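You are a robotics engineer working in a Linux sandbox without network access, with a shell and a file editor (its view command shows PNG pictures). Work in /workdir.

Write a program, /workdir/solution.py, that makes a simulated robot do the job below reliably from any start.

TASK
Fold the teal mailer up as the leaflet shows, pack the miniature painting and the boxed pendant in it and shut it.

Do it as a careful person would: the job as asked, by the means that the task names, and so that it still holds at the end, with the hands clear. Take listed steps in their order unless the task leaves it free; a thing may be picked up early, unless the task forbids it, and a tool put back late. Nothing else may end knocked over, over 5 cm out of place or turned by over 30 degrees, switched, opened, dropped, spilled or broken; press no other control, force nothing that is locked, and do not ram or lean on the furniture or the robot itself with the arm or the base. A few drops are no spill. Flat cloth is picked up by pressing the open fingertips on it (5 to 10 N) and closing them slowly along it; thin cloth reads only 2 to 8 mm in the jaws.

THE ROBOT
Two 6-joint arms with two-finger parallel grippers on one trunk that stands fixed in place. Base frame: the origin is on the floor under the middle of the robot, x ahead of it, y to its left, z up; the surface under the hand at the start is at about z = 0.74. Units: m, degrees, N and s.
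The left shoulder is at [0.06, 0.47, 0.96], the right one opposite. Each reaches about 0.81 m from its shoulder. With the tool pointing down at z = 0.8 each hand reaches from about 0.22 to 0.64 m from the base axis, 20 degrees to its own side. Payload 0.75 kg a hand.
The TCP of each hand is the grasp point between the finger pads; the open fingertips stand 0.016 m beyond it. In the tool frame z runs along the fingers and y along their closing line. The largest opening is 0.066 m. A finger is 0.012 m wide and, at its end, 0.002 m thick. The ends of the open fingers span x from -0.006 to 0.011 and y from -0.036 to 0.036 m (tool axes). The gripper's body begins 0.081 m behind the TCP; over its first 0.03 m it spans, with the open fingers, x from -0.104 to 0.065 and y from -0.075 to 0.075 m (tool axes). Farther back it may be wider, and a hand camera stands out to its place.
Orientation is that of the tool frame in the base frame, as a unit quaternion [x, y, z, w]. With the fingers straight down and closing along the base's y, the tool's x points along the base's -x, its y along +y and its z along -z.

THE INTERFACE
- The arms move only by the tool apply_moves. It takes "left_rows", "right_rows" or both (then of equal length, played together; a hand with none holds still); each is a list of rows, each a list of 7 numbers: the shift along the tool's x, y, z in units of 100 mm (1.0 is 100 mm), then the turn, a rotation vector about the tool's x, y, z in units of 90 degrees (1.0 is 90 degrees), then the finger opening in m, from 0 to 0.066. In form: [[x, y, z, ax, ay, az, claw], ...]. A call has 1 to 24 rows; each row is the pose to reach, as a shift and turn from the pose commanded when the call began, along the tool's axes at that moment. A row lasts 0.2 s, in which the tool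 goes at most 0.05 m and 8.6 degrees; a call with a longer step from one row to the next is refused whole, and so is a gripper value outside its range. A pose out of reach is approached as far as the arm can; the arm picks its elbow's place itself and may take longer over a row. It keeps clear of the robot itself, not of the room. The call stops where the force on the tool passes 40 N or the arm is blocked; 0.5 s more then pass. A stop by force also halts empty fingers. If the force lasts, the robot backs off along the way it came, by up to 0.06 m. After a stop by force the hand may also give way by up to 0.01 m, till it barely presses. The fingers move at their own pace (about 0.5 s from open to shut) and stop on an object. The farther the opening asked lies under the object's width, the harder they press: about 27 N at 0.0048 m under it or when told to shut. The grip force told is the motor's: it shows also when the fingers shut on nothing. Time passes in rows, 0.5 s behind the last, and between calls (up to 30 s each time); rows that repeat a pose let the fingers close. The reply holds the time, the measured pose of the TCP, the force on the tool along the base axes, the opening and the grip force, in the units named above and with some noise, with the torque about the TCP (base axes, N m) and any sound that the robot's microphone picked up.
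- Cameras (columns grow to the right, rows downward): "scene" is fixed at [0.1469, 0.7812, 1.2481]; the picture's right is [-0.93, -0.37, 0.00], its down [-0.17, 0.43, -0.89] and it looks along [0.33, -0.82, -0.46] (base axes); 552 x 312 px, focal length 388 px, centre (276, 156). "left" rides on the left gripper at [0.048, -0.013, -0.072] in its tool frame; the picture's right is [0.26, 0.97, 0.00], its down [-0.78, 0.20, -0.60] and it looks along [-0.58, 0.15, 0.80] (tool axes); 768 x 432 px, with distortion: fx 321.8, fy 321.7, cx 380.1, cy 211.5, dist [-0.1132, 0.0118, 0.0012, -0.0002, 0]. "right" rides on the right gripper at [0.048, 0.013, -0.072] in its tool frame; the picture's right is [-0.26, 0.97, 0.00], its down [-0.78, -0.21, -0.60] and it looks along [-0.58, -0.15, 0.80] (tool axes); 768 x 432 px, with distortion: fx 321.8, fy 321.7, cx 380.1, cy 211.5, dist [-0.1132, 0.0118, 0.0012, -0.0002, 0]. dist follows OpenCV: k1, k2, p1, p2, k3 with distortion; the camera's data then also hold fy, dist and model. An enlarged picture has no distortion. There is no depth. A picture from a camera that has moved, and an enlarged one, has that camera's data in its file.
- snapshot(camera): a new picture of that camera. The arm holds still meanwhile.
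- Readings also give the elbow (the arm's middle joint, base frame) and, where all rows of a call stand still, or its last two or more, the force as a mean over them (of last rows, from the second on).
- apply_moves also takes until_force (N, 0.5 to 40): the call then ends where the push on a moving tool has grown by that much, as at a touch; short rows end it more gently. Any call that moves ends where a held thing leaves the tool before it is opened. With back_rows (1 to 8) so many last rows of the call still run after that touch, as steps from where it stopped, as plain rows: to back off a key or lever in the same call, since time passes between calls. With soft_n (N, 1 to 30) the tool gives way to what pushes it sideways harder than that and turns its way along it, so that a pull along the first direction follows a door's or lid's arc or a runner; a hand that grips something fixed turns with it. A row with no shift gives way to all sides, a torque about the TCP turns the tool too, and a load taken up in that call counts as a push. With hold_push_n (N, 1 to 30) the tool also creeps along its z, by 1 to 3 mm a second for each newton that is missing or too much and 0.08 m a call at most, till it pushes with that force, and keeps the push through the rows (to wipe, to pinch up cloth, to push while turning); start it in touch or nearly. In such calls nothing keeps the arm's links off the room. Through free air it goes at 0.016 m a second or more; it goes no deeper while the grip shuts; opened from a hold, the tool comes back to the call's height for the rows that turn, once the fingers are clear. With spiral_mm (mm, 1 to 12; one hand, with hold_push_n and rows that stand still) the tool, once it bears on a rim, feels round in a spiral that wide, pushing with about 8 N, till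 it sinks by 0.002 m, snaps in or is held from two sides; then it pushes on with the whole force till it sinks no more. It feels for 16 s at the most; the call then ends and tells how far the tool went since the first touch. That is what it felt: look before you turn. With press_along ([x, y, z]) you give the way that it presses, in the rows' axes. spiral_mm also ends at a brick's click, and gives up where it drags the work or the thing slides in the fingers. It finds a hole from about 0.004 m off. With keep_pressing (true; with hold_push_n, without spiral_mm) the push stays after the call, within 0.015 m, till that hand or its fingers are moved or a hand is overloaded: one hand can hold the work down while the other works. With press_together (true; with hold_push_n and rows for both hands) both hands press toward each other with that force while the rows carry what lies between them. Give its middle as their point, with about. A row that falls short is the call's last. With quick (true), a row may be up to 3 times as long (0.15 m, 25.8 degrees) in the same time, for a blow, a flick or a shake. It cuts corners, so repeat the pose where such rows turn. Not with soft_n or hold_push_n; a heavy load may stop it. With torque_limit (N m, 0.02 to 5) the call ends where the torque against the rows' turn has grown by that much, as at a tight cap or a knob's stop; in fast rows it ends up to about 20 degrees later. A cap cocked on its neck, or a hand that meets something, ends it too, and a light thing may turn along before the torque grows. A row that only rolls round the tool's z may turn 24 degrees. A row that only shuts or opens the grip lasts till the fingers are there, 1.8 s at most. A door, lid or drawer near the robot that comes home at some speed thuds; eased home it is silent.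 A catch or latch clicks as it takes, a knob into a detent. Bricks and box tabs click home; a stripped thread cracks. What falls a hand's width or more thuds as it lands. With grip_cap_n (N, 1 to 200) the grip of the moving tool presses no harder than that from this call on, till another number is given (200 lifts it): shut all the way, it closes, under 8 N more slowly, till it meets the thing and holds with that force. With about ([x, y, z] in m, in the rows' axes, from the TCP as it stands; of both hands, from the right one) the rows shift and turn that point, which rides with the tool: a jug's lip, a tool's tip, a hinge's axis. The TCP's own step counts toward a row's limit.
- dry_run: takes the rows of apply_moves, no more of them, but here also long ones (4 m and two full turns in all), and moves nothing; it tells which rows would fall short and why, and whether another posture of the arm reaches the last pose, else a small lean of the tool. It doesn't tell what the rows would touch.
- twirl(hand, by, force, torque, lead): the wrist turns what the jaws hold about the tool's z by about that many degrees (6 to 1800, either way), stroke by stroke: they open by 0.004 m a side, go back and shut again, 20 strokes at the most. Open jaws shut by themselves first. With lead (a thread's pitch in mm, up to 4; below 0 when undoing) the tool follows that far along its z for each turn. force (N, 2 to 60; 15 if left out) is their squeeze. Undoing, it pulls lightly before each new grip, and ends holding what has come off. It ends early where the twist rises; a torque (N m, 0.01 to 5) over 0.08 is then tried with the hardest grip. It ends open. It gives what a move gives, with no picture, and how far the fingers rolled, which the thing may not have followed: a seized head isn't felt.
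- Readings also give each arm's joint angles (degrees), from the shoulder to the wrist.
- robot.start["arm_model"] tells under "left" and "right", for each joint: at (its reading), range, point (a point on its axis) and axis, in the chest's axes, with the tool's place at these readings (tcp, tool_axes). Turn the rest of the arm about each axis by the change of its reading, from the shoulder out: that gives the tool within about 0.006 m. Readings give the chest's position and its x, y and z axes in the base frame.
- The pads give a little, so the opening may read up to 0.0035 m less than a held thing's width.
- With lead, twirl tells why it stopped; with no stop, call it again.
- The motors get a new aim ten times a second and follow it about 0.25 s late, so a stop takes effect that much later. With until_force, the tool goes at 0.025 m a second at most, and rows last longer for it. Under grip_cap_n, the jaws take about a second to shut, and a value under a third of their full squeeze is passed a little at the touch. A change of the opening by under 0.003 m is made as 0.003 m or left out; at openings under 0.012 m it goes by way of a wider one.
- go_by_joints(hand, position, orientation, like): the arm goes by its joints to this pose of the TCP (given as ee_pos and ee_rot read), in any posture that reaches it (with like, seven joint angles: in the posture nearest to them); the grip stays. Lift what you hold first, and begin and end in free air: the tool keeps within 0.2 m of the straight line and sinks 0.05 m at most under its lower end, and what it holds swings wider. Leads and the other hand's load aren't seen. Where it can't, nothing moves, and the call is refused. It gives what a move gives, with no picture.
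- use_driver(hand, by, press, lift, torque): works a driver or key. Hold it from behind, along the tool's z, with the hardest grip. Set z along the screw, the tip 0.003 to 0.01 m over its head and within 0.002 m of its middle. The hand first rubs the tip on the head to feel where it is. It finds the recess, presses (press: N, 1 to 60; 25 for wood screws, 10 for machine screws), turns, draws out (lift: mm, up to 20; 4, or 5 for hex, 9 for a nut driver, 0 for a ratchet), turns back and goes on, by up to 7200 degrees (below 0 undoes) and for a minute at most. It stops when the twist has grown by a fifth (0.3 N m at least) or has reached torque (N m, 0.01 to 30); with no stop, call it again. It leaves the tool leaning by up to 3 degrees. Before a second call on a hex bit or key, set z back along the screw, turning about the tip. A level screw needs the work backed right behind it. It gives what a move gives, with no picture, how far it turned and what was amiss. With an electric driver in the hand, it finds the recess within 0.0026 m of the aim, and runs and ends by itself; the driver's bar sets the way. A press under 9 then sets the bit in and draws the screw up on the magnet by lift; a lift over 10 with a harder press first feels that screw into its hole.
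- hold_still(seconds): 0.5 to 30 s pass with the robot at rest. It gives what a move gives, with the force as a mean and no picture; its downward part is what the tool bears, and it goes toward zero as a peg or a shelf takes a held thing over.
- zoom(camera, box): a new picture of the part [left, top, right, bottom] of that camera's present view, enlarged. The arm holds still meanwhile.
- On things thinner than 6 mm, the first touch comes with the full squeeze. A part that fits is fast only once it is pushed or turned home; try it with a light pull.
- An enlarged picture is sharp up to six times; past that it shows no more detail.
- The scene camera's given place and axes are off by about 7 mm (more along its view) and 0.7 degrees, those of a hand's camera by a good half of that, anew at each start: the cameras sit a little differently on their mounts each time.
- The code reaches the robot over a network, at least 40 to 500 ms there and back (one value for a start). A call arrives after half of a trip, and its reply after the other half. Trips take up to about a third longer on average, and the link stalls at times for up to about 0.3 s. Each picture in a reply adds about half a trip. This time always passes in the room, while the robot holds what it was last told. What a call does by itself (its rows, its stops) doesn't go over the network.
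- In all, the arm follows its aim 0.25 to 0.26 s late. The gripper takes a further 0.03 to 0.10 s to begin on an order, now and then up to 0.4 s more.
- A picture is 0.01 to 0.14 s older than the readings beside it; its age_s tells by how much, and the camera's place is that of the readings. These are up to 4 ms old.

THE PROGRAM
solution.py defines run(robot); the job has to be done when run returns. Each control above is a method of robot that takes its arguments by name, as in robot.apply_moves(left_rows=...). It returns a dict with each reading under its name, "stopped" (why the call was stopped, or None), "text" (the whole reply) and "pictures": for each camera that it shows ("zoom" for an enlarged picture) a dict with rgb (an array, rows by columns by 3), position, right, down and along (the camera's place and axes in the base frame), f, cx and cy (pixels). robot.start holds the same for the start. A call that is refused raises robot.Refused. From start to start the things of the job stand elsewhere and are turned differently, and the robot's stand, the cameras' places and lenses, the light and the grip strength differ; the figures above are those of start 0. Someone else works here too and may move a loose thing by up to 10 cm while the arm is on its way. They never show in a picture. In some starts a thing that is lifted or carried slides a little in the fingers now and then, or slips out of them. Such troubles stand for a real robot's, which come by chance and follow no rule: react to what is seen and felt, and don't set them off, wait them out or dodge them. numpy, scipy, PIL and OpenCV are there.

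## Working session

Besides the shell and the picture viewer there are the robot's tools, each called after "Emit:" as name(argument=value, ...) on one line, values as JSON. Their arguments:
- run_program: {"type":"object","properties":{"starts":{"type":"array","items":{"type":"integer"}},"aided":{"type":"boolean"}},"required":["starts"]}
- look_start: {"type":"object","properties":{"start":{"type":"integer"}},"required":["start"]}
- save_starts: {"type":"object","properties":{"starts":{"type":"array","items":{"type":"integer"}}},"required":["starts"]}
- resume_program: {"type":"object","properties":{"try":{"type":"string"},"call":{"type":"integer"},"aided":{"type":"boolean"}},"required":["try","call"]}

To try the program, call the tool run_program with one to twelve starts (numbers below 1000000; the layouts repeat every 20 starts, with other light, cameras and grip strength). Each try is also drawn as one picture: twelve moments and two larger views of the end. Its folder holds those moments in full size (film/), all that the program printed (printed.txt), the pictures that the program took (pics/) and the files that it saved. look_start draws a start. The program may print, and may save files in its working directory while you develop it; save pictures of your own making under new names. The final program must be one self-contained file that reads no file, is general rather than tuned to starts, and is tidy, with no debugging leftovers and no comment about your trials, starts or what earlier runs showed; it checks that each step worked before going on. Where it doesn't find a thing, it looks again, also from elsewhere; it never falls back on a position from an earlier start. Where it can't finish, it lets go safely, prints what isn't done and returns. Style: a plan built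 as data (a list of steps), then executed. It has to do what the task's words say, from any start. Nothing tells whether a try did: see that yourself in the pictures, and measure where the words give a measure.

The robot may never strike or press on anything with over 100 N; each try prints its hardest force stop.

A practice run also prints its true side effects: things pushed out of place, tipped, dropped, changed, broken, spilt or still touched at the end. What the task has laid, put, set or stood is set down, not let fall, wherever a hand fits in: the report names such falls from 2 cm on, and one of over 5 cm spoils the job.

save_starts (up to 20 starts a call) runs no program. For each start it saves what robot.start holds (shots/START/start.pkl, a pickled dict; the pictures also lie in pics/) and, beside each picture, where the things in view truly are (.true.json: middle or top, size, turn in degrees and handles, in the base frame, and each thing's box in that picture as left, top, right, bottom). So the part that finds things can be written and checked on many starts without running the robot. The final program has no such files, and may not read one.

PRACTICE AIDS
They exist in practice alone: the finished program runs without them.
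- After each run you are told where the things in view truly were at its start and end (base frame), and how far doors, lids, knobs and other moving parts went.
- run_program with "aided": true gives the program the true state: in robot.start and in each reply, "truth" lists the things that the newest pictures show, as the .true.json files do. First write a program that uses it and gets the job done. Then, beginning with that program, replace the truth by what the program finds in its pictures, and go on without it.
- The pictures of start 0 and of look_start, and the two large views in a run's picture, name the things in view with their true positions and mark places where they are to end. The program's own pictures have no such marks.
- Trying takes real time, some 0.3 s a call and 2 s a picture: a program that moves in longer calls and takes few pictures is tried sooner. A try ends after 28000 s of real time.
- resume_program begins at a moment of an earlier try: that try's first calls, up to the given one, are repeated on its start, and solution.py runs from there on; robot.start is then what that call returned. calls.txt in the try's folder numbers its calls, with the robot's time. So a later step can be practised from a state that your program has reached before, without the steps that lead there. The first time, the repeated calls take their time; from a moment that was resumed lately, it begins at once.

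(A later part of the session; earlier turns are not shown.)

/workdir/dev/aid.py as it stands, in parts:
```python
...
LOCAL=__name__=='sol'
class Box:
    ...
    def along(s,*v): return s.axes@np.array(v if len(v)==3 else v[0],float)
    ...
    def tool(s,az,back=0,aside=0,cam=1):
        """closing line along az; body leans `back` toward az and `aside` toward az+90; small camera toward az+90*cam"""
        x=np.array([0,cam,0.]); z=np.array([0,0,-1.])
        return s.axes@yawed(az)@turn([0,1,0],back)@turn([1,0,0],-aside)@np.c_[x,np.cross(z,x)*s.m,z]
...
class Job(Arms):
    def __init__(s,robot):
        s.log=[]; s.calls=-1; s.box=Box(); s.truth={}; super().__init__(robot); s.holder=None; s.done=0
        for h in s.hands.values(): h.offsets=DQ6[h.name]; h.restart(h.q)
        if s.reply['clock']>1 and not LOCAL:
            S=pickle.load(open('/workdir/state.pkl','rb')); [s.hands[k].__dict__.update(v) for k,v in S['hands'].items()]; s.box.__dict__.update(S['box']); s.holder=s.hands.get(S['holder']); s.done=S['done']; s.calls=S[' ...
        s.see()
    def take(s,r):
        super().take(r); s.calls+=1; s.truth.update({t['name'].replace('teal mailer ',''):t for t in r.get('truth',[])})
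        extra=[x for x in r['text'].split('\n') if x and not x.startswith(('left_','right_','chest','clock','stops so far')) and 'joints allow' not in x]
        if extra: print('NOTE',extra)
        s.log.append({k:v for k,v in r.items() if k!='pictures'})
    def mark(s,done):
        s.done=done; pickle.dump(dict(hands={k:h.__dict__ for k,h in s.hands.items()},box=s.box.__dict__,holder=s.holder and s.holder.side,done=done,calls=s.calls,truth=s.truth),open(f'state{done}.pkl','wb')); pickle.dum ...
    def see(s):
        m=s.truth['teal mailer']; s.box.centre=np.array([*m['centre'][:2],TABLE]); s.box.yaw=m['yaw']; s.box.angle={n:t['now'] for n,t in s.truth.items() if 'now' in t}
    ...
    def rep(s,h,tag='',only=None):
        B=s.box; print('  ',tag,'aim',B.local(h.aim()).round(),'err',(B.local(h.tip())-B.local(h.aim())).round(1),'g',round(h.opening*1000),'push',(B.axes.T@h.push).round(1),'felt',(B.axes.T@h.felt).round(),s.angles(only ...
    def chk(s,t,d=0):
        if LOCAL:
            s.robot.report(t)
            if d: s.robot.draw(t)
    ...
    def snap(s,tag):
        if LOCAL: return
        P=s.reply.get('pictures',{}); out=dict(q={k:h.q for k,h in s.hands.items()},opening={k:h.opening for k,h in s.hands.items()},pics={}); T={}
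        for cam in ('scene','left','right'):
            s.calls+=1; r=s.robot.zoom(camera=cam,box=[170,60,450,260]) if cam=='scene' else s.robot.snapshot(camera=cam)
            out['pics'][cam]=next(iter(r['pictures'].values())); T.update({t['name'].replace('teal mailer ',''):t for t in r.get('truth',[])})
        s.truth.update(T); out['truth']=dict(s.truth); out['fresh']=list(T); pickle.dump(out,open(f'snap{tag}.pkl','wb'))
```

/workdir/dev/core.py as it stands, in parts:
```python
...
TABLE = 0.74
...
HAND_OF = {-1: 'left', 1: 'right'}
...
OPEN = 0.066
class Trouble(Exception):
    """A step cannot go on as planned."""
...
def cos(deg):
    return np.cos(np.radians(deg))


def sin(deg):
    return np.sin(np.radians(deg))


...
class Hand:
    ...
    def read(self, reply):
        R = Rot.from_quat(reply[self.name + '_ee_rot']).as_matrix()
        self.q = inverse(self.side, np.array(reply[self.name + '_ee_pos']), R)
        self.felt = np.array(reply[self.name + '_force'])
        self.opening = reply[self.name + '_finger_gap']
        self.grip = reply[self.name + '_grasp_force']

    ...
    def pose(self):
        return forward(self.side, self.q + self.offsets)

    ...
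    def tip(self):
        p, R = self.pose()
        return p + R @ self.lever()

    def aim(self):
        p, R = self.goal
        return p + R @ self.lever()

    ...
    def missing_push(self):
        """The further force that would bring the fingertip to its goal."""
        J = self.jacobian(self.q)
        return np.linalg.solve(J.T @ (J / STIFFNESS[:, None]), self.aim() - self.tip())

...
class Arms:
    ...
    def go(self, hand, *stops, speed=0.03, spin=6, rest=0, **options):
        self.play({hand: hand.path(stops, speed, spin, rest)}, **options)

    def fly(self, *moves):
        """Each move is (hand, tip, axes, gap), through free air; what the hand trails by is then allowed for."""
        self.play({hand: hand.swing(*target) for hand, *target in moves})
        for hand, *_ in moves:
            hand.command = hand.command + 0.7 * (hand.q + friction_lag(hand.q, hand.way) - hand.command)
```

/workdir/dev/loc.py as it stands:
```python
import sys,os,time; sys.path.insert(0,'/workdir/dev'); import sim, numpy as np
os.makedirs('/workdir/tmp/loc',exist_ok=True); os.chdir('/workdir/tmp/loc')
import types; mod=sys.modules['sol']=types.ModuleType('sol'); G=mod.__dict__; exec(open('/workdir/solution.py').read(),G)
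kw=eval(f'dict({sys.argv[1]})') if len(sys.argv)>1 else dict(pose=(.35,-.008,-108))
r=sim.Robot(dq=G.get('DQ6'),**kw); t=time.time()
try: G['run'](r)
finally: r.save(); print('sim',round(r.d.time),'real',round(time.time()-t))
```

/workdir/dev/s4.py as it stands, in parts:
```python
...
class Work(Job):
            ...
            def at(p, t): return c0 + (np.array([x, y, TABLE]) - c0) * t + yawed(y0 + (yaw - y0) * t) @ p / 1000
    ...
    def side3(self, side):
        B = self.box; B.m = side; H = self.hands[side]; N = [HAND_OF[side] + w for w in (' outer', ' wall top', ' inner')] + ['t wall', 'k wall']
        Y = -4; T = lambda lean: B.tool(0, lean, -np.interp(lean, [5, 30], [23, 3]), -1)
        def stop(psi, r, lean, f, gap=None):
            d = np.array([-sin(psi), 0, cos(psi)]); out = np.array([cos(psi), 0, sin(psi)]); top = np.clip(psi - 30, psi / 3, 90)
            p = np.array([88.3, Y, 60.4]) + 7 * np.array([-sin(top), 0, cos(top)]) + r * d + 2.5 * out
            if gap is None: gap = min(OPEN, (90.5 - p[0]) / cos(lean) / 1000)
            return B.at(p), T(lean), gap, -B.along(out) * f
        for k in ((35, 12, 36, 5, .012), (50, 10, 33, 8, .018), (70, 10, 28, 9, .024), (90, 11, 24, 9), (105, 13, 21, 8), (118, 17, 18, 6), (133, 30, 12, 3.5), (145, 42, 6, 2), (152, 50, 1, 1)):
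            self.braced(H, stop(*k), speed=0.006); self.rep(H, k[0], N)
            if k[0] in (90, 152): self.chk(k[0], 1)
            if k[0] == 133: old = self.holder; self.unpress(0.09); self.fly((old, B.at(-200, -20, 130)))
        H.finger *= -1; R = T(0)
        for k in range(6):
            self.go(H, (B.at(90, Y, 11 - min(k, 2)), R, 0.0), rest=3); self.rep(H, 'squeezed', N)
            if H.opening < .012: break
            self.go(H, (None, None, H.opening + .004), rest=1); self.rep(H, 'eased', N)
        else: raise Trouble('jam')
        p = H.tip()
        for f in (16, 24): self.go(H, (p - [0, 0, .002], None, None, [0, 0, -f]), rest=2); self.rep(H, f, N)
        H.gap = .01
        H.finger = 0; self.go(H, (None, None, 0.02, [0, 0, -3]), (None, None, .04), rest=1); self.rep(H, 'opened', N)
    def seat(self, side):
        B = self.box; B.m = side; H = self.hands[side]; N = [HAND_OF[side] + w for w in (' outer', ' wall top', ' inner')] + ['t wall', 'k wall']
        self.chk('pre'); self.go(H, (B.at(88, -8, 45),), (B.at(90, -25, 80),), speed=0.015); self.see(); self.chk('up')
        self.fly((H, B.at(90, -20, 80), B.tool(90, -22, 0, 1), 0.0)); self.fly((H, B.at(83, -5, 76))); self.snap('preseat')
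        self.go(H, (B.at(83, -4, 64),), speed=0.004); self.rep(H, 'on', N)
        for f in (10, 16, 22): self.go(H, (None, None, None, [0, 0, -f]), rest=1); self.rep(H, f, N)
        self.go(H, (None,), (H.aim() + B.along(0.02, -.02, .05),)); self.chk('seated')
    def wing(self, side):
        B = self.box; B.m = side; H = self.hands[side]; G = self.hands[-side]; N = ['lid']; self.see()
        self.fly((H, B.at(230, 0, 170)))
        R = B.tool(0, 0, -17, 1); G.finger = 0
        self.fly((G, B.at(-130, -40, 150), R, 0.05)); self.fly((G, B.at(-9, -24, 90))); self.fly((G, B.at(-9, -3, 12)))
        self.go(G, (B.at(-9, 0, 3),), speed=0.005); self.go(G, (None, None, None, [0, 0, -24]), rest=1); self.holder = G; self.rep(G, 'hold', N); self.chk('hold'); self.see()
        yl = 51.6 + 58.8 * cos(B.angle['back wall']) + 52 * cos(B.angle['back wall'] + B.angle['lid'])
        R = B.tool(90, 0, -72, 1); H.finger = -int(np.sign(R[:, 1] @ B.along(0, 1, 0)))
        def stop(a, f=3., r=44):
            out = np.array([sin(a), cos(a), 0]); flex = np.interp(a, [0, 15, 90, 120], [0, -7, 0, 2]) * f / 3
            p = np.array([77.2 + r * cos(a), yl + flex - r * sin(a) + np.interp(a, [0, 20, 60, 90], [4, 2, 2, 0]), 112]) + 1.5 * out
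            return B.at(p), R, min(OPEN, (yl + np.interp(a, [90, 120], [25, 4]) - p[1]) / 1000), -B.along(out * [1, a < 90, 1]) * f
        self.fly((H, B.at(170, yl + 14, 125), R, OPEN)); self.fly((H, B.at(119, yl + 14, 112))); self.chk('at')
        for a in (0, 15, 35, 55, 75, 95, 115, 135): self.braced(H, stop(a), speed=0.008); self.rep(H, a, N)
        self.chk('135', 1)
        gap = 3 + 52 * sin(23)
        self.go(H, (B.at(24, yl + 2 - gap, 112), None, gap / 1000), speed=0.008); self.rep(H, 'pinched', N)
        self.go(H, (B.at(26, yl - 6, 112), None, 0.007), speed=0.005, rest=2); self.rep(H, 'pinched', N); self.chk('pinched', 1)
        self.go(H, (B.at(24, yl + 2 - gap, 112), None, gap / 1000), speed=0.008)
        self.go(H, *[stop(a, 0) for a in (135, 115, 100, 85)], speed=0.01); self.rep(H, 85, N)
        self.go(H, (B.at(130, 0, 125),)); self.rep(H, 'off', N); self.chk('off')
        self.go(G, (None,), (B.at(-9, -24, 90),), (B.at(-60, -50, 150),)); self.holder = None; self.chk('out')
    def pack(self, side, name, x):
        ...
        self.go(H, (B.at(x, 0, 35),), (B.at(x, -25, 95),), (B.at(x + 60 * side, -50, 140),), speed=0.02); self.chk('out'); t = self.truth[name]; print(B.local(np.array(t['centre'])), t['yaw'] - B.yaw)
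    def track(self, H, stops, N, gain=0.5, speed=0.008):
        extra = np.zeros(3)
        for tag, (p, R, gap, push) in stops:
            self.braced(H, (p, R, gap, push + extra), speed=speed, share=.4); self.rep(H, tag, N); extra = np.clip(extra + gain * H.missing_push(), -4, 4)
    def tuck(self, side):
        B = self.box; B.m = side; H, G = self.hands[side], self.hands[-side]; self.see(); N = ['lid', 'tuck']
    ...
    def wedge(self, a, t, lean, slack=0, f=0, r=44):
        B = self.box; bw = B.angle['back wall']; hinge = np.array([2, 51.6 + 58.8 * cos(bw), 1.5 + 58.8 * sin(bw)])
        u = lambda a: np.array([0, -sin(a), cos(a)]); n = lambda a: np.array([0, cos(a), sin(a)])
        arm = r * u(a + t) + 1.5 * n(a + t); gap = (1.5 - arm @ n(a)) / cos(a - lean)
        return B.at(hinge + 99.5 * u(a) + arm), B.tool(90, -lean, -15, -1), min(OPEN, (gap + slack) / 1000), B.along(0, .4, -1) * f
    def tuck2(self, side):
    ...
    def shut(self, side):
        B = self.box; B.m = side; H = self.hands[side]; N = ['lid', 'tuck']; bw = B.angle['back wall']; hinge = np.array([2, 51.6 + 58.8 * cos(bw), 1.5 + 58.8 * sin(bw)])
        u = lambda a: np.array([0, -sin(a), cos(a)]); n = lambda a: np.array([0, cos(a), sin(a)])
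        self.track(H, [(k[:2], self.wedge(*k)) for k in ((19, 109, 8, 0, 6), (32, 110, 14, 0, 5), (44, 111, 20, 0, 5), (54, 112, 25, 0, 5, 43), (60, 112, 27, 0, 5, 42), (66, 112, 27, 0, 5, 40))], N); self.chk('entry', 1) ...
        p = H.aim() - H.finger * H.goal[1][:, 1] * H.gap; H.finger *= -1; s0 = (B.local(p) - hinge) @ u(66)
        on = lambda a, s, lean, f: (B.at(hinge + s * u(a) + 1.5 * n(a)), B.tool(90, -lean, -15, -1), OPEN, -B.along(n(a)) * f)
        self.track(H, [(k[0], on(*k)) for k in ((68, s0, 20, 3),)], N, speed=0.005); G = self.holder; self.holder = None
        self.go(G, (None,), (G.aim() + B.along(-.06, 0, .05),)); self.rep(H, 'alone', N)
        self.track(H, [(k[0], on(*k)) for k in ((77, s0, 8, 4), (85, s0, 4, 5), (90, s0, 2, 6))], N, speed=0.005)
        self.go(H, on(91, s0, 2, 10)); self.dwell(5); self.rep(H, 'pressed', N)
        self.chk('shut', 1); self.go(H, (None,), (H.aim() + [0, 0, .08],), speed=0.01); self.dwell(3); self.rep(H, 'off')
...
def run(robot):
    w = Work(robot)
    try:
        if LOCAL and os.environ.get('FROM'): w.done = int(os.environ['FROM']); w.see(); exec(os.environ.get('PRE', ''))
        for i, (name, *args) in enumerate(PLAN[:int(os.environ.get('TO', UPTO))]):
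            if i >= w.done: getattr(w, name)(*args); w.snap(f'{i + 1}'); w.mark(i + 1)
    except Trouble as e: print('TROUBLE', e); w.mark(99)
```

```bash
cd /workdir
python3 - <<'E'
s=open('dev/s4.py').read()
a=s.index("        self.go(H, (B.at(24, yl + 2 - gap, 112), None, gap / 1000), speed=0.008)\n        self.go(H, *[stop"); b=s.index("        self.go(G, (None,), (B.at(-9, -24, 90),)")
s=s[:a]+"""        self.go(H, (B.at(26, yl - 26, 112), None, .04), (B.at(28, yl - 40, 112), None, OPEN), speed=0.006); self.go(H, (B.at(40, yl - 57, 112),), speed=0.004); self.rep(H, 'free', N)
        self.go(H, (B.at(110, yl - 57, 118),), (B.at(130, 0, 125),)); self.rep(H, 'off', N); self.chk('off')
"""+s[b:]
s=s.replace("w.snap(f'{i + 1}'); w.mark(i + 1)","i < 22 or w.snap(f'{i + 1}'); w.mark(i + 1)").replace("; self.snap('preseat')","")
s=s.replace("for f in (16, 24): self.go(H, (p - [0, 0, .002], None, None, [0, 0, -f]), rest=2)","for f in (28,): self.go(H, (p - [0, 0, .002], None, None, [0, 0, -f]), rest=4)")
s=s.replace("for f in (10, 16, 22): self.go(H, (None, None, None, [0, 0, -f]), rest=1)","for f in (17,): self.go(H, (None, None, None, [0, 0, -f]), rest=2)")
s=s.replace("B.along(0, .4, -1) * f","B.along(0, .3, -1) * f")
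open('dev/s4.py','w').write(s)
E
cat dev/core.py dev/aid.py dev/s4.py > solution.py; SOFT=.9 FROM=22 TO=23 python3 dev/loc.py "pose=(.36,0,-91),angles={'front wall':88,'back wall':88,'ear':90,'outer wall':90,'wall top':90,'inner wall':90}" | tail -8 | cut -c1-200
```

```text
   pinched aim [ 26.  50. 112.] err [-3.6 -5.3 -0.7] g 7 push [0. 0. 0.] felt [-2. -1. -0.] [360.  -0.] y-91 t0 l=-2 rlw=175
    pinched touch ['l:base', 'r:right lid wing', 'r:lid'] near ['right cam|tuck flap 5', 'right cam|lid 11', 'left cam|lid 12', 'right cam|right lid wing 13'] 
   free aim [ 40.  -1. 112.] err [-0.2  0.   1.8] g 66 push [0. 0. 0.] felt [0. 0. 0.] [360.  -0.] y-91 t0 rlw=105
   off aim [130.  -0. 125.] err [1.5 2.  0.9] g 66 push [0. 0. 0.] felt [0. 0. 0.] [360.  -0.] y-91 t0 rlw=104
    off touch ['l:base', 'r:lid', 'r:right lid wing'] near ['left rail|right finger-1 0', 'left finger1|right finger-1 5', 'right cam|tuck flap 6', 'left rail|right lid wing 8', 'left cam|lid 11'] 
    out touch ['l:base'] near ['left rail|right lid wing 8', 'left cam|lid 11'] 
== step 23 done, call 24, t 42 [360.  -0.] y-91 t0 bw=92 fw=88 lbe=90 lfe=90 liw=90 low=90 lwt=87 rbe=90 rfe=90 riw=90 rlw=104 row=90 rwt=87
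sim 42 real 2
```

Emit:
resume_program(try="038_start6", call=208, aided=true)

```text
start 6: the program ran to its end; ended at 684 s after 184 calls; force stops 0; side effects: mailer flap is still touched; picture: runs/043_start6/film.png
truly, at the start (base frame, m): teal mailer middle [0.35, -0.008, 0.741], turned -108.0 degrees; miniature painting middle [0.365, 0.304, 0.748], turned -84.0 degrees; teal mailer inside top [0.354, -0.009, 0.743], turned -108.0 degrees; boxed pendant middle [0.338, -0.267, 0.749], turned -91.0 degrees; teal mailer right wall top middle [0.303, -0.152, 0.741], turned to -0.0 degrees (shut 90.0, open 0.0); teal mailer right outer wall middle [0.314, -0.12, 0.741], turned to -0.0 degrees (shut 90.0, open 0.0); teal mailer right inner wall middle [0.293, -0.182, 0.741], turned to -0.0 degrees (shut 90.0, open 0.0); teal mailer right back ear middle [0.392, -0.135, 0.741], turned to 0.0 degrees (shut 90.0, open 0.0); teal mailer right front ear middle [0.241, -0.085, 0.741], turned to -0.0 degrees (shut 90.0, open 0.0); teal mailer right lid wing middle [0.472, -0.152, 0.741], turned to 0.0 degrees (shut 90.0, open 0.0); teal mailer back wall middle [0.428, -0.034, 0.741], turned to -0.0 degrees (shut 90.0, open 0.0); teal mailer left front ear middle [0.308, 0.119, 0.741], turned to -0.0 degrees (shut 90.0, open 0.0); teal mailer front wall middle [0.274, 0.017, 0.741], turned to 0.0 degrees (shut 90.0, open 0.0); teal mailer left wall top middle [0.398, 0.135, 0.741], turned to -0.0 degrees (shut 90.0, open 0.0); teal mailer left inner wall middle [0.408, 0.165, 0.741], turned to -0.0 degrees (shut 90.0, open 0.0); teal mailer left outer wall middle [0.387, 0.104, 0.741], turned to -0.0 degrees (shut 90.0, open 0.0)
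truly, at the end (base frame, m): teal mailer middle [0.323, 0.003, 0.741], turned -101.0 degrees; boxed pendant middle [0.327, -0.022, 0.752], turned -103.0 degrees; teal mailer tuck flap middle [0.327, 0.002, 0.903], turned to 66.4 degrees (shut 90.0, open 0.0); teal mailer lid middle [0.362, -0.005, 0.849], turned to 12.4 degrees (shut 90.0, open 0.0); teal mailer left lid wing middle [0.357, 0.074, 0.845], turned to 91.8 degrees (shut 90.0, open 0.0); teal mailer right lid wing middle [0.327, -0.077, 0.845], turned to 90.0 degrees (shut 90.0, open 0.0); teal mailer left wall top middle [0.34, 0.086, 0.8], turned to 94.9 degrees (shut 90.0, open 0.0); teal mailer left outer wall middle [0.341, 0.089, 0.771], turned to 89.5 degrees (shut 90.0, open 0.0); teal mailer right inner wall middle [0.302, -0.101, 0.797], turned to 62.1 degrees (shut 90.0, open 0.0); teal mailer back wall middle [0.373, -0.008, 0.771], turned to 90.3 degrees (shut 90.0, open 0.0); teal mailer front wall middle [0.272, 0.013, 0.771], turned to 88.9 degrees (shut 90.0, open 0.0); teal mailer right back ear middle [0.334, -0.087, 0.769], turned to 87.6 degrees (shut 90.0, open 0.0); teal mailer right front ear middle [0.277, -0.075, 0.77], turned to 89.6 degrees (shut 90.0, open 0.0); teal mailer right wall top middle [0.297, -0.127, 0.783], turned to 56.6 degrees (shut 90.0, open 0.0); teal mailer right outer wall middle [0.301, -0.106, 0.761], turned to 40.5 degrees (shut 90.0, open 0.0)
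truly, parts that move: teal mailer right wall top turns from 90 (shut) to 0 (open) degrees: -0 at the start, -0 to 98.3 on the way, 56.6 at the end; teal mailer right outer wall turns from 90 (shut) to 0 (open) degrees: -0 at the start, -0 to 90.4 on the way, 40.5 at the end; teal mailer right inner wall turns from 90 (shut) to 0 (open) degrees: -0 at the start, -0.1 to 111.5 on the way, 62.1 at the end; teal mailer right back ear turns from 90 (shut) to 0 (open) degrees: 0 at the start, 0 to 90.4 on the way, 87.6 at the end; teal mailer right front ear turns from 90 (shut) to 0 (open) degrees: -0 at the start, -0 to 90.2 on the way, 89.6 at the end; teal mailer right lid wing turns from 90 (shut) to 0 (open) degrees: 0 at the start, 0 to 172 on the way, 90 at the end; teal mailer back wall turns from 90 (shut) to 0 (open) degrees: -0 at the start, -0 to 91.3 on the way, 90.3 at the end; teal mailer left front ear turns from 90 (shut) to 0 (open) degrees: -0 at the start, -0 to 89.4 on the way, 89.4 at the end
0.5 2.5 0.8] g 49 push [-0.2  1.2 -5.2] felt [-10.   7.   3.] [361. -16.] y-93 t0 llw=92 l=7 rlw=91 tf=99
   (8, 108) aim [  2.  -2. 141.] err [ 1.   1.  -0.7] g 43 push [ 0.2  0.7 -5.3] felt [-10.   7.   2.] [361. -16.] y-93 t0 llw=92 l=10 rlw=91 tf=112
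== step 28 done, call 371, t 655 [361. -16.] y-93 t0 bw=90 fw=89 lbe=89 lfe=89 liw=84 llw=92 low=90 lwt=95 l=10 rbe=88 rfe=88 riw=62 rlw=91 row=40 rwt=57 tf=112
   (19, 109) aim [  2. -16. 128.] err [ 2.8  5.7 -1.5] g 44 push [ 0.   1.8 -6. ] felt [-11.   6.   2.] [361. -16.] y-93 t0 llw=92 l=12 rlw=91 tf=120
   (32, 110) aim [  2. -29. 111.] err [2.9 7.7 2.1] g 44 push [ 0.6  0.4 -4. ] felt [-7.  5.  3.] [361. -16.] y-93 t0 llw=92 l=23 rlw=91 tf=122
   (44, 111) aim [  2. -37.  93.] err [ 1.8 11.8  5.5] g 46 push [ 0.4 -0.6 -4.7] felt [-6.  6.  6.] [361. -16.] y-93 t0 llw=93 l=29 rlw=90 tf=126
   (54, 112) aim [  2. -40.  77.] err [ 2.7 21.6  8.9] g 46 push [ 1.1 -2.4 -5.9] felt [-1.  8. 13.] [360. -16.] y-93 t0 llw=92 l=28 rlw=90 tf=120
   (60, 112) aim [  2. -41.  69.] err [ 7.1 23.8  5.5] g 50 push [ 3.9 -2.3 -6.6] felt [-6.  8. 12.] [359. -16.] y-94 t0 llw=94 l=29 rlw=90 tf=70
   (66, 112) aim [  2. -41.  61.] err [ 7.7 26.3  7.7] g 51 push [ 4.2 -2.3 -6.3] felt [-2.  7. 15.] [359. -16.] y-94 t0 llw=94 l=29 rlw=90 tf=70
   68 aim [ 2.  3. 82.] err [ 9.1 28.6  9.3] g 64 push [-0.  -1.1 -2.8] felt [2. 7. 4.] [359. -16.] y-94 t0 llw=93 l=29 rlw=90 tf=69
   alone aim [ 2.  3. 82.] err [-3.1  4.4  7.7] g 66 push [-0.  -1.1 -2.8] felt [-4.  1.  3.] [330.   1.] y-102 t0 llw=92 l=17 rlw=90 tf=81
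   77 aim [ 2. -0. 74.] err [-0.1  6.3  2.5] g 66 push [ 0.  -0.9 -3.9] felt [ 9. -4.  9.] [325.   1.] y-101 t0 llw=92 l=18 rlw=90 tf=80
   85 aim [ 2. -1. 67.] err [-0.5  8.8  9.8] g 66 push [ 1.5 -2.1 -4.7] felt [ 9. -4. 17.] [325.   2.] y-101 t0 llw=92 l=15 rlw=90 tf=80
   90 aim [ 2. -2. 62.] err [-1.2  9.5 14.4] g 66 push [ 0.9 -2.1 -9.3] felt [15. -7. 24.] [325.   2.] y-101 t0 llw=92 l=13 rlw=90 tf=80
   pressed aim [ 2. -2. 61.] err [-1.9 12.4 15.6] g 66 push [ -0.    0.2 -10. ] felt [ 8. -2. 27.] [326.   3.] y-101 t1 llw=92 l=15 rlw=90 tf=80
   off aim [  2.  -2. 141.] err [1.5 4.  1.5] g 66 push [0. 0. 0.] felt [-2.  1. -4.] [323.   3.] y-101 t0 bw=90 fw=89 lbe=89 lfe=89 liw=84 llw=92 low=90 lwt=95 l=12 rbe=88 rfe=90 riw=62 rlw=90 row=40 rwt=57 tf=66
== step 29 done, call 392, t 683 [323.   3.] y-101 t0 bw=90 fw=89 lbe=89 lfe=89 liw=84 llw=92 low=90 lwt=95 l=12 rbe=88 rfe=90 riw=62 rlw=90 row=40 rwt=57 tf=66
```

```bash
cd /workdir; sed -n '/ 118 aim/,/step 23/p' runs/043_start6/printed.txt | grep -v "times; it has" | grep -v "^   \(0\|15\|35\|55\|75\|95\|115\) aim" | cut -c1-190; python3 - <<'E'
import pickle,numpy as np
for run,side in (('042','right'),('043','right')):
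    L=pickle.load(open(f'/workdir/runs/{run}_start6/log.pkl','rb')); print(run); last=None
    for r in L:
        T={t['name'].replace('teal mailer ',''):t for t in r.get('truth',[])}
        try: o,t,i=[T[f'{side} {n}']['now'] for n in('outer wall','wall top','inner wall')]
        except KeyError: continue
        if o+t+i<235 or (o,t,i)==last or r['clock']>485: continue
        last=(o,t,i); R=np.radians
        hx=88.3+58.9*np.cos(R(o))+7*np.cos(R(o+t)); hz=1.5+58.9*np.sin(R(o))+7*np.sin(R(o+t))
        print('  ',round(r['clock']),o,t,i,'tab',round(hx+59.8*np.cos(R(o+t+i)),1),round(hz+59.8*np.sin(R(o+t+i)),1),'gap',r[side+'_finger_gap'],r[side+'_grasp_force'],r[side+'_force'],T.get('teal mailer',{}).get('tilt'),'click' in r['text'])
E
```

```text
   118 aim [65. -4. 55.] err [ 3.1  0.9 -3.6] g 26 push [ 2.8 -0.  -5.3] felt [ 4. -3.  6.] [363.   2.] y-91 t0 bw=88 fw=89 lwt=94 riw=48 row=87 rwt=85
   133 aim [58. -4. 42.] err [ 4.6  2.4 -3.2] g 34 push [ 2.4 -0.  -2.6] felt [ 4. -4.  5.] [363.   2.] y-91 t0 bw=88 fw=89 lwt=94 riw=46 row=89 rwt=98
   145 aim [55. -4. 27.] err [ 4.9  3.2 -1.9] g 34 push [ 1.6 -0.  -1.1] felt [ 6. -4.  3.] [363.  -5.] y-91 t0 bw=88 fw=89 lwt=94 riw=49 row=89 rwt=98
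   152 aim [56. -4. 17.] err [ 5.   5.  -0.4] g 34 push [ 0.9  0.  -0.5] felt [ 7. -3.  4.] [363.  -5.] y-91 t0 bw=88 fw=89 lwt=94 riw=54 row=89 rwt=98
   squeezed aim [90. -4. 11.] err [-1.   2.1  5.1] g 8 push [0. 0. 0.] felt [-8.  5. -1.] [364.  -5.] y-93 t0 bw=88 fw=88 lwt=94 riw=112 row=90 rwt=69
   28 aim [89. -2. 14.] err [0.6 0.1 1.7] g 8 push [  0.   0. -28.] felt [-0. -1. 19.] [363.  -5.] y-93 t0 bw=88 fw=88 lwt=94 riw=111 row=90 rwt=70
   opened aim [89. -2. 14.] err [ 4.   2.5 -0.9] g 40 push [0. 0. 0.] felt [-2.  0. -5.] [363. -14.] y-92 t0 bw=89 fw=88 lwt=94 riw=107 row=90 rwt=70
== step 21 done, call 252, t 465 [363. -14.] y-92 t0 bw=89 fw=88 lbe=89 lfe=89 liw=86 low=90 lwt=94 rbe=90 rfe=90 riw=107 row=90 rwt=70
   on aim [83. -4. 64.] err [-0.7  1.3  0.4] g 0 push [0. 0. 0.] felt [-1. -0.  4.] [363. -14.] y-92 t0 bw=89 fw=88 lwt=94 riw=107 row=90 rwt=70
   17 aim [83. -4. 64.] err [-0.5  1.8 -0.1] g 0 push [  0.   0. -17.] felt [ 4. -1. 18.] [363. -14.] y-92 t0 bw=89 fw=88 lwt=94 riw=105 row=90 rwt=71
== step 22 done, call 258, t 477 [363. -17.] y-93 t0 bw=89 fw=88 lbe=89 lfe=89 liw=86 low=90 lwt=94 rbe=89 rfe=89 riw=106 row=90 rwt=70
   hold aim [-9.  0.  3.] err [2.9 1.9 0.2] g 50 push [  0.   0. -24.] felt [ 1.  1. 24.] [363. -17.] y-93 t0 
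   135 aim [ 47.  25. 112.] err [-2.5 -1.8 -0.9] g 34 push [-2.1 -0.   0. ] felt [ 4. -6.  2.] [363. -17.] y-93 t0 l=-2 rlw=138
   pinched aim [ 24.  34. 112.] err [-0.8 -0.1 -0.1] g 23 push [0. 0. 0.] felt [ 4. -6.  4.] [363. -17.] y-93 t0 l=-2 rlw=157
   pinched aim [ 26.  49. 112.] err [-2.9 -4.6 -0.5] g 9 push [0. 0. 0.] felt [ 2. -8.  4.] [363. -17.] y-93 t0 rlw=172
   free aim [ 40.  -2. 112.] err [-0.3  0.7 -0.5] g 66 push [0. 0. 0.] felt [-4.  7. -7.] [363. -17.] y-93 t0 rlw=92
   off aim [130.   0. 125.] err [1.3 0.9 0.1] g 66 push [0. 0. 0.] felt [-2.  5. -6.] [363. -17.] y-93 t0 rlw=92
== step 23 done, call 283, t 512 [363. -16.] y-93 t0 bw=89 fw=89 lbe=89 lfe=89 liw=87 low=90 lwt=92 rbe=89 rfe=89 riw=62 rlw=92 row=51 rwt=56
042
   460 88.7 98.0 48.8 tab 48.8 10.3 gap 0.0347 0.4 [-1.6, -3.2, 3.1] 0 False
   461 88.8 98.3 53.4 tab 53.1 7.5 gap 0.035 1.5 [-3.2, -6.9, 4.8] 0 False
   462 90.0 70.0 110.1 tab 81.8 3.0 gap 0.0084 18.4 [3.7, 7.9, 0.5] 0 False
   464 89.9 70.8 109.3 tab 81.8 2.9 gap 0.0084 18.2 [-1.8, -1.8, 7.9] 0 False
   465 89.9 71.9 108.2 tab 81.8 2.8 gap 0.0084 18.4 [-2.7, -2.6, 14.4] 0 False
   467 89.6 77.9 101.3 tab 80.6 2.1 gap 0.0406 0.1 [0.1, 2.5, -6.3] 0 False
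   470 89.6 78.1 101.1 tab 80.6 2.1 gap 0.0406 0.0 [4.7, 7.6, -4.7] 0 False
   477 89.5 88.2 91.1 tab 80.6 0.9 gap 0.0 25.9 [-0.1, 0.3, 11.5] 0 True
   478 89.5 91.2 88.1 tab 80.6 0.5 gap 0.0 25.9 [-0.2, -0.5, 16.4] 0 False
   480 89.5 93.3 86.0 tab 80.6 0.3 gap 0.0 25.7 [-0.8, -1.7, 21.7] 1 False
   482 89.5 93.6 85.7 tab 80.6 0.2 gap 0.0 25.7 [3.7, 6.5, -3.3] 0 False
043
   458 88.7 98.2 49.0 tab 49.2 10.0 gap 0.0339 0.7 [-4.3, -5.9, 3.4] 0 False
   459 88.8 98.3 54.0 tab 53.7 7.2 gap 0.0339 1.6 [-3.0, -7.0, 4.5] 0 False
   460 90.0 68.6 111.5 tab 81.9 3.2 gap 0.008 33.0 [5.1, 7.9, -1.3] 0 False
   463 90.0 69.5 110.6 tab 81.8 3.1 gap 0.008 32.1 [-1.2, 0.5, 18.7] 0 False
   465 89.7 69.9 106.8 tab 78.3 3.2 gap 0.0399 0.2 [0.5, 1.6, -4.7] 0 False
   467 89.7 69.9 106.7 tab 78.2 3.2 gap 0.0399 0.0 [4.0, 7.7, -5.1] 0 False
   473 89.7 70.0 106.6 tab 78.2 3.2 gap 0.0 25.7 [-0.2, 0.6, 4.4] 0 False
   475 89.6 71.2 105.3 tab 78.0 3.0 gap 0.0 26.2 [-1.4, -3.9, 18.0] 0 False
   477 89.6 70.3 106.1 tab 78.0 3.1 gap 0.0 25.8 [4.3, 6.2, -2.9] 0 False
```

```bash
cd /workdir
python3 - <<'E'
s=open('dev/s4.py').read()
a=s.index("        H.finger *= -1; R = T(0)"); b=s.index("    def wing(self, side):")
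s=s[:a]+'''        H.finger *= -1
    def seat(self, side):
        B = self.box; B.m = side; H = self.hands[side]; N = [HAND_OF[side] + w for w in (' outer', ' wall top', ' inner')] + ['t wall', 'k wall']
        Y = -4; R = B.tool(0, 0, -23, -1); outer = int(np.sign(R[:, 1] @ B.along(1, 0, 0)))
        for attempt in range(3):
            if attempt:
                H.finger = 0; self.see(); self.fly((H, B.at(85, -25, 80), R, .04)); self.go(H, (B.at(85, -8, 45),), (B.at(85, Y, 14),), speed=0.015)
            H.finger = outer; self.heard = ''
            for k in range(6):
                self.go(H, (B.at(90, Y, 11 - min(k, 2)), R, 0.0), rest=3); self.rep(H, 'squeezed', N)
                if H.opening < .012: break
                self.go(H, (None, None, H.opening + .004), rest=1); self.rep(H, 'eased', N)
            else: raise Trouble('jam')
            p = H.tip(); p[2] = TABLE + .008
            self.go(H, (p, None, None, [0, 0, -10]), speed=0.002, rest=3, grip_cap_n=9); self.rep(H, 'slid', N)
            H.finger = 0; H.gap = .009; H.goal = (H.pose()[0], H.goal[1])
            self.go(H, (None, None, 0.02), (None, None, .04), rest=1, grip_cap_n=200); self.rep(H, 'opened', N)
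            self.chk('pre'); self.go(H, (B.at(86, -8, 45),), (B.at(88, -25, 80),), speed=0.015); self.see(); self.chk('up')
            self.fly((H, B.at(88, -20, 80), B.tool(90, -22, 0, 1), 0.0)); self.fly((H, B.at(83, -5, 76)))
            self.go(H, (B.at(83, -4, 64),), speed=0.004); self.rep(H, 'on', N)
            self.go(H, (None, None, None, [0, 0, -17]), rest=2); self.rep(H, 17, N)
            self.go(H, (None,), (H.aim() + B.along(0.005, -.02, .03),)); self.chk('seated')
            if 'click' in self.heard or LOCAL and attempt: return
        raise Trouble('no click')
'''+s[b:]
s=s.replace("B.along(0, .3, -1) * f","B.along(0, np.interp(a, [5, 19], [.15, -.05]), -1) * f")
s=s.replace("self.go(H, (B.at(26, yl - 6, 112), None, 0.007), speed=0.005, rest=2)","self.go(H, (B.at(26, yl - 6, 112), None, 0.007), speed=0.005, rest=6)")
s=s.replace("self.go(H, (B.at(110, yl - 57, 118),), (B.at(130, 0, 125),))","self.go(H, (B.at(130, yl - 57, 125),))").replace("(B.at(40, yl - 57, 112),), speed=0.004)","(B.at(58, yl - 57, 112),), speed=0.006)")
s=s.replace("extra = np.clip(extra + gain * H.missing_push(), -4, 4)","extra = np.clip(extra + gain * H.missing_push(), -4, 4)\n            if np.linalg.norm(H.tip() - H.aim()) > .016: raise Trouble('blocked')")
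s=s.replace("self.track(H, [(k[:2], self.wedge(*k)) for k in ((19, 109, 8, 0, 6), (32, 110, 14, 0, 5),","self.track(H, [(k[:2], self.wedge(*k)) for k in ((16, 108, 6, 0, 5), (24, 108, 10, 0, 5), (34, 109, 15, 0, 5),")
s=s.replace("def track(self, H, stops, N, gain=0.5,","def track(self, H, stops, N, gain=0.7,")
open('dev/s4.py','w').write(s)
s=open('dev/aid.py').read()
s=s.replace("s.log=[]; s.calls=-1;","s.log=[]; s.heard=''; s.calls=-1;").replace("        if extra: print('NOTE',extra)","        s.heard+=' '.join(x for x in extra if x.startswith('heard'))\n        if extra and 'times; it has' not in extra[0]: print('NOTE',extra)")
open('dev/aid.py','w').write(s)
E
cat dev/core.py dev/aid.py dev/s4.py > solution.py; SOFT=.9 FROM=21 TO=23 PRE="w.fly((w.hands[1],w.box.at(85,-25,90),w.box.tool(0,0,-23,-1),.04)); w.go(w.hands[1],(w.box.at(85,-4,15),))" python3 dev/loc.py "pose=(.36,0,-91),angles={'front wall':88,'back wall':88,'ear':90,'outer wall':90,'wall top':90,'inner wall':90}" | grep -v "^   \(0\|15\|35\|55\|75\|95\|115\) aim" | cut -c1-200
```

```text
   squeezed aim [90. -4. 11.] err [-4.5  1.8  2.9] g 10 push [0. 0. 0.] felt [-0. -0. 12.] [360.   0.] y-91 t1 bw=88 fw=88 lwt=90 riw=89 row=89 rwt=92
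   slid aim [85. -2.  8.] err [-0.6 -0.5 -0.7] g 10 push [  0.   0. -10.] felt [-1. -0. 10.] [360.   0.] y-91 t0 bw=88 fw=87 lwt=90 riw=89 row=90 rwt=92
   opened aim [85. -3.  7.] err [ 2.   0.4 -1.8] g 40 push [0. 0. 0.] felt [0. 0. 0.] [360.   4.] y-91 t0 bw=88 fw=86 lwt=90 riw=90 row=90 rwt=90
    pre touch ['r:right outer wall', 'r:right inner wall', 'r:front wall', 'r:base'] near ['right d405|right lid wing -0', 'right d405|lid 0', 'right d405|tuck flap 4', 'right cam|front wall 6', 'righ
    up touch [] near ['right d405|right lid wing 1', 'right d405|lid 1', 'right d405|tuck flap 4', 'right cam|front wall 14', 'right cam|right wall top 15'] 
   on aim [83. -4. 64.] err [-0.5  0.5  0.3] g -1 push [0. 0. 0.] felt [0. 0. 0.] [360.   4.] y-91 t0 bw=88 fw=88 lwt=90 riw=90 row=90 rwt=90
   17 aim [83. -4. 64.] err [ 0.4  0.  -1.7] g -1 push [  0.   0. -17.] felt [-0. -0. 15.] [360.   4.] y-91 t0 bw=88 fw=88 lwt=90 riw=90 row=90 rwt=91
    seated touch ['r:right wall top'] near [] {'r q5': 171.67}
   squeezed aim [90. -4. 11.] err [-2.   0.5  2. ] g 10 push [0. 0. 0.] felt [-1.  0.  2.] [360.   2.] y-91 t0 bw=88 fw=88 lwt=90 riw=90 row=89 rwt=91
   slid aim [88. -3.  8.] err [-0.3 -0.1 -0.8] g 10 push [  0.   0. -10.] felt [ 1. -1. 10.] [360.   2.] y-91 t0 bw=88 fw=86 lwt=90 riw=89 row=90 rwt=92
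   opened aim [88. -4.  7.] err [ 0.7  0.4 -1.8] g 40 push [0. 0. 0.] felt [0. 0. 0.] [360.   5.] y-91 t0 bw=88 fw=86 lwt=90 riw=90 row=90 rwt=90
    pre touch ['r:right outer wall', 'r:right inner wall', 'r:front wall', 'r:base'] near ['right d405|right lid wing 0', 'right d405|lid 0', 'right d405|tuck flap 4', 'right cam|front wall 6', 'right
    up touch [] near ['right d405|right lid wing 1', 'right d405|lid 1', 'right d405|tuck flap 4', 'right cam|front wall 14', 'right cam|right wall top 16'] 
   on aim [83. -4. 64.] err [-0.5  0.3 -0.1] g -1 push [0. 0. 0.] felt [0. 0. 0.] [360.   5.] y-91 t0 bw=88 fw=88 lwt=90 riw=90 row=90 rwt=90
   17 aim [83. -4. 64.] err [ 0.2 -0.1 -1.7] g -1 push [  0.   0. -17.] felt [-0. -0. 16.] [360.   5.] y-91 t0 bw=88 fw=88 lwt=90 riw=90 row=90 rwt=91
    seated touch ['r:right wall top'] near [] {'r q5': 171.66}
== step 22 done, call 22, t 36 [360.   5.] y-91 t0 bw=88 fw=88 lbe=90 lfe=90 liw=90 low=90 lwt=90 rbe=90 rfe=90 riw=90 row=90 rwt=90
   hold aim [-9.  0.  3.] err [ 1.  -0.2  1.7] g 50 push [  0.   0. -24.] felt [-1. -2. 28.] [360.   5.] y-91 t0 
    hold touch ['l:base'] near ['left cam|lid 18'] {'r q5': 168.44}
    at touch ['l:base'] near ['left cam|lid 18'] 
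   135 aim [ 47.  25. 112.] err [-0.1 -1.6 -0.3] g 34 push [-2.1 -0.   0. ] felt [ 3. -1.  0.] [360.   5.] y-91 t0 l=-4 rlw=140
    135 touch ['l:base', 'r:right lid wing'] near ['left cam|lid 5', 'left rail|right lid wing 6'] 
   pinched aim [ 24.  34. 112.] err [-2.2 -5.3 -1.7] g 24 push [0. 0. 0.] felt [ 0. -2. -0.] [360.   5.] y-91 t0 l=-3 rlw=156
   pinched aim [ 26.  50. 112.] err [-3.5 -5.2 -0.6] g 7 push [0. 0. 0.] felt [-1. -1. -0.] [360.   5.] y-91 t0 l=-2 rlw=175
    pinched touch ['l:base', 'r:right lid wing', 'r:lid'] near ['right cam|tuck flap 5', 'right cam|lid 11', 'left cam|lid 13', 'right cam|right lid wing 13'] 
   free aim [ 58.  -1. 112.] err [0.7 1.2 1.8] g 66 push [0. 0. 0.] felt [-0. -0.  0.] [360.   5.] y-91 t0 rlw=103
   off aim [130.  -1. 125.] err [1.7 2.2 1. ] g 66 push [0. 0. 0.] felt [0. 0. 0.] [360.   5.] y-91 t0 rlw=104
    off touch ['l:base', 'r:lid', 'r:right lid wing'] near ['left rail|right finger-1 4', 'right cam|tuck flap 6', 'left finger1|right finger-1 8', 'left rail|right lid wing 8', 'left cam|lid 11'] 
    out touch ['l:base'] near ['left rail|right lid wing 8', 'left cam|lid 12'] 
== step 23 done, call 46, t 76 [360.   4.] y-91 t0 bw=92 fw=88 lbe=90 lfe=90 liw=90 low=90 lwt=87 rbe=90 rfe=90 riw=90 rlw=104 row=90 rwt=87
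sim 76 real 4
```

```bash
cd /workdir; sed -i 's/p = H.tip(); p\[2\] = TABLE + .008/p = H.tip(); p[2] = max(p[2] - .006, TABLE + .008)/' dev/s4.py; cat dev/core.py dev/aid.py dev/s4.py > solution.py; python3 -c "compile(open('solution.py').read(),'s','exec')"; cmp state.pkl runs/038_start6/state17.pkl
```

```text
(no output)
```

Emit:
resume_program(try="038_start6", call=208, aided=true)

```text
start 6: the program ran to its end; ended at 663 s after 169 calls; force stops 0; side effects: mailer lid is still touched; mailer flap is still touched; mailer left dust is still touched; mailer left roll is still touched; picture: runs/044_start6/film.png
truly, at the start (base frame, m): teal mailer middle [0.35, -0.008, 0.741], turned -108.0 degrees; miniature painting middle [0.365, 0.304, 0.748], turned -84.0 degrees; teal mailer inside top [0.354, -0.009, 0.743], turned -108.0 degrees; boxed pendant middle [0.338, -0.267, 0.749], turned -91.0 degrees; teal mailer right wall top middle [0.303, -0.152, 0.741], turned to -0.0 degrees (shut 90.0, open 0.0); teal mailer right outer wall middle [0.314, -0.12, 0.741], turned to -0.0 degrees (shut 90.0, open 0.0); teal mailer right inner wall middle [0.293, -0.182, 0.741], turned to -0.0 degrees (shut 90.0, open 0.0); teal mailer right back ear middle [0.392, -0.135, 0.741], turned to 0.0 degrees (shut 90.0, open 0.0); teal mailer right front ear middle [0.241, -0.085, 0.741], turned to -0.0 degrees (shut 90.0, open 0.0); teal mailer right lid wing middle [0.472, -0.152, 0.741], turned to 0.0 degrees (shut 90.0, open 0.0); teal mailer back wall middle [0.428, -0.034, 0.741], turned to -0.0 degrees (shut 90.0, open 0.0); teal mailer left front ear middle [0.308, 0.119, 0.741], turned to -0.0 degrees (shut 90.0, open 0.0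); teal mailer front wall middle [0.274, 0.017, 0.741], turned to 0.0 degrees (shut 90.0, open 0.0); teal mailer left wall top middle [0.398, 0.135, 0.741], turned to -0.0 degrees (shut 90.0, open 0.0); teal mailer left inner wall middle [0.408, 0.165, 0.741], turned to -0.0 degrees (shut 90.0, open 0.0); teal mailer left outer wall middle [0.387, 0.104, 0.741], turned to -0.0 degrees (shut 90.0, open 0.0)
truly, at the end (base frame, m): teal mailer middle [0.367, 0.0, 0.741], turned -94.0 degrees; miniature painting middle [0.376, 0.038, 0.751], turned -91.0 degrees; boxed pendant middle [0.371, -0.03, 0.752], turned -96.0 degrees; teal mailer tuck flap middle [0.343, 0.001, 0.855], turned to 113.3 degrees (shut 90.0, open 0.0); teal mailer left wall top middle [0.374, 0.085, 0.8], turned to 95.4 degrees (shut 90.0, open 0.0); teal mailer lid middle [0.386, -0.002, 0.839], turned to 37.7 degrees (shut 90.0, open 0.0); teal mailer left lid wing middle [0.375, 0.074, 0.826], turned to 95.7 degrees (shut 90.0, open 0.0); teal mailer left outer wall middle [0.374, 0.088, 0.771], turned to 89.5 degrees (shut 90.0, open 0.0); teal mailer left inner wall middle [0.373, 0.081, 0.771], turned to 83.9 degrees (shut 90.0, open 0.0); teal mailer right lid wing middle [0.364, -0.076, 0.826], turned to 94.4 degrees (shut 90.0, open 0.0); teal mailer front wall middle [0.316, 0.003, 0.771], turned to 89.6 degrees (shut 90.0, open 0.0); teal mailer right wall top middle [0.361, -0.085, 0.8], turned to 91.8 degrees (shut 90.0, open 0.0); teal mailer back wall middle [0.418, -0.004, 0.771], turned to 91.3 degrees (shut 90.0, open 0.0); teal mailer right inner wall middle [0.361, -0.082, 0.772], turned to 87.5 degrees (shut 90.0, open 0.0); mailer leaflet middle [0.799, -0.009, 0.873],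 turned -94.0 degrees
truly, parts that move: teal mailer right wall top turns from 90 (shut) to 0 (open) degrees: -0 at the start, -0 to 98.3 on the way, 91.8 at the end; teal mailer right outer wall turns from 90 (shut) to 0 (open) degrees: -0 at the start, -0 to 90.4 on the way, 89.5 at the end; teal mailer right inner wall turns from 90 (shut) to 0 (open) degrees: -0 at the start, -0.1 to 109.6 on the way, 87.5 at the end; teal mailer right back ear turns from 90 (shut) to 0 (open) degrees: 0 at the start, 0 to 90.4 on the way, 89.5 at the end; teal mailer right front ear turns from 90 (shut) to 0 (open) degrees: -0 at the start, -0 to 90.2 on the way, 89.4 at the end; teal mailer right lid wing turns from 90 (shut) to 0 (open) degrees: 0 at the start, 0 to 172 on the way, 94.4 at the end; teal mailer back wall turns from 90 (shut) to 0 (open) degrees: -0 at the start, -0 to 91.3 on the way, 91.3 at the end; teal mailer left front ear turns from 90 (shut) to 0 (open) degrees: -0 at the start, -0 to 89.5 on the way, 89.4 at the end
94 rlw=94
   30 aim [  5.  33. 178.] err [-2.1 -2.4  0.8] g 2 push [ 0.  0. -4.] felt [-7.  3.  2.] [367.  -1.] y-94 t0 llw=94 l=5 rlw=94 tf=27
   60 aim [  5.  25. 169.] err [-2.9 -0.9  0.5] g 2 push [ 0.  0. -4.] felt [-2. -1.  6.] [367.  -1.] y-94 t0 llw=94 l=3 rlw=94 tf=60
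   87 aim [  5.  23. 159.] err [-3.  -0.1  0. ] g 2 push [ 0.  0. -4.] felt [ 5. -3.  6.] [367.  -1.] y-94 t0 llw=94 l=2 rlw=94 tf=88
   off aim [ 26. -13. 207.] err [-1.8  1.1 -2.4] g 20 push [0. 0. 0.] felt [-9.  2. -4.] [367.   0.] y-94 t0 llw=94 rlw=94 tf=49
== step 27 done, call 362, t 644 [367.   0.] y-94 t0 bw=90 fw=90 lbe=89 lfe=89 liw=84 llw=94 low=90 lwt=95 rbe=89 rfe=89 riw=88 rlw=94 row=90 rwt=92 tf=49
   (2, 60) aim [  2.  10. 182.] err [ 0.4 -0.6  0.7] g 66 push [ 0.   0.2 -1.5] felt [-14.  10.   2.] [367.   0.] y-94 t0 llw=94 l=4 rlw=94 tf=59
   (3, 80) aim [  2.   3. 167.] err [ 0.9  0.5 -1.4] g 59 push [-0.8  1.1 -4.5] felt [-11.   8.   2.] [367.   0.] y-94 t0 llw=94 l=5 rlw=94 tf=80
   (5, 98) aim [  2.  -0. 151.] err [ 0.7  1.4 -0.1] g 49 push [-1.   1.2 -4.9] felt [-11.   8.   3.] [367.   0.] y-94 t0 llw=94 l=7 rlw=94 tf=99
   (8, 108) aim [  2.  -2. 141.] err [ 0.6  1.8 -0.1] g 43 push [-0.9  0.8 -4.8] felt [-10.   6.   3.] [367.   0.] y-94 t0 llw=94 l=10 rlw=94 tf=111
== step 28 done, call 371, t 655 [367.   0.] y-94 t0 bw=91 fw=90 lbe=89 lfe=90 liw=84 llw=94 low=90 lwt=95 l=10 rbe=89 rfe=89 riw=88 rlw=94 row=90 rwt=92 tf=111
   (16, 108) aim [  2. -13. 133.] err [ 0.5  1.6 -0.7] g 43 push [-0. -0. -5.] felt [-10.   7.   2.] [367.   0.] y-94 t0 llw=94 l=13 rlw=94 tf=113
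   (24, 108) aim [  2. -22. 123.] err [0.6 1.6 1.2] g 44 push [ 0.6 -0.8 -4.4] felt [-10.   6.   3.] [367.   0.] y-94 t0 llw=94 l=20 rlw=94 tf=113
   (34, 109) aim [  2. -32. 109.] err [0.1 1.8 0.6] g 46 push [ 0.2 -0.9 -5.1] felt [-7.  6.  3.] [367.   0.] y-94 t0 llw=94 l=30 rlw=94 tf=115
   (44, 111) aim [  2. -37.  93.] err [-0.4  9.6  8.2] g 46 push [ 0.6 -1.4 -5.1] felt [-4.  4. 10.] [367.   0.] y-94 t0 llw=94 l=31 rlw=94 tf=122
   (54, 112) aim [  2. -41.  77.] err [ 1.3 14.5  5.5] g 51 push [ 1.2 -3.1 -8.5] felt [ 2.  4. 15.] [367.   0.] y-94 t0 llw=95 l=34 rlw=94 tf=114
   (60, 112) aim [  2. -42.  69.] err [ 1.2 13.7  9.4] g 52 push [ 4.3 -4.  -8.6] felt [-4.  6. 20.] [367.   0.] y-94 t0 llw=96 l=38 rlw=94 tf=113
TROUBLE blocked
== step 99 done, call 377, t 663 [367.   0.] y-94 t0 bw=91 fw=90 lbe=89 lfe=89 liw=84 llw=96 low=90 lwt=95 l=38 rbe=90 rfe=89 riw=88 rlw=94 row=90 rwt=92 tf=113
```

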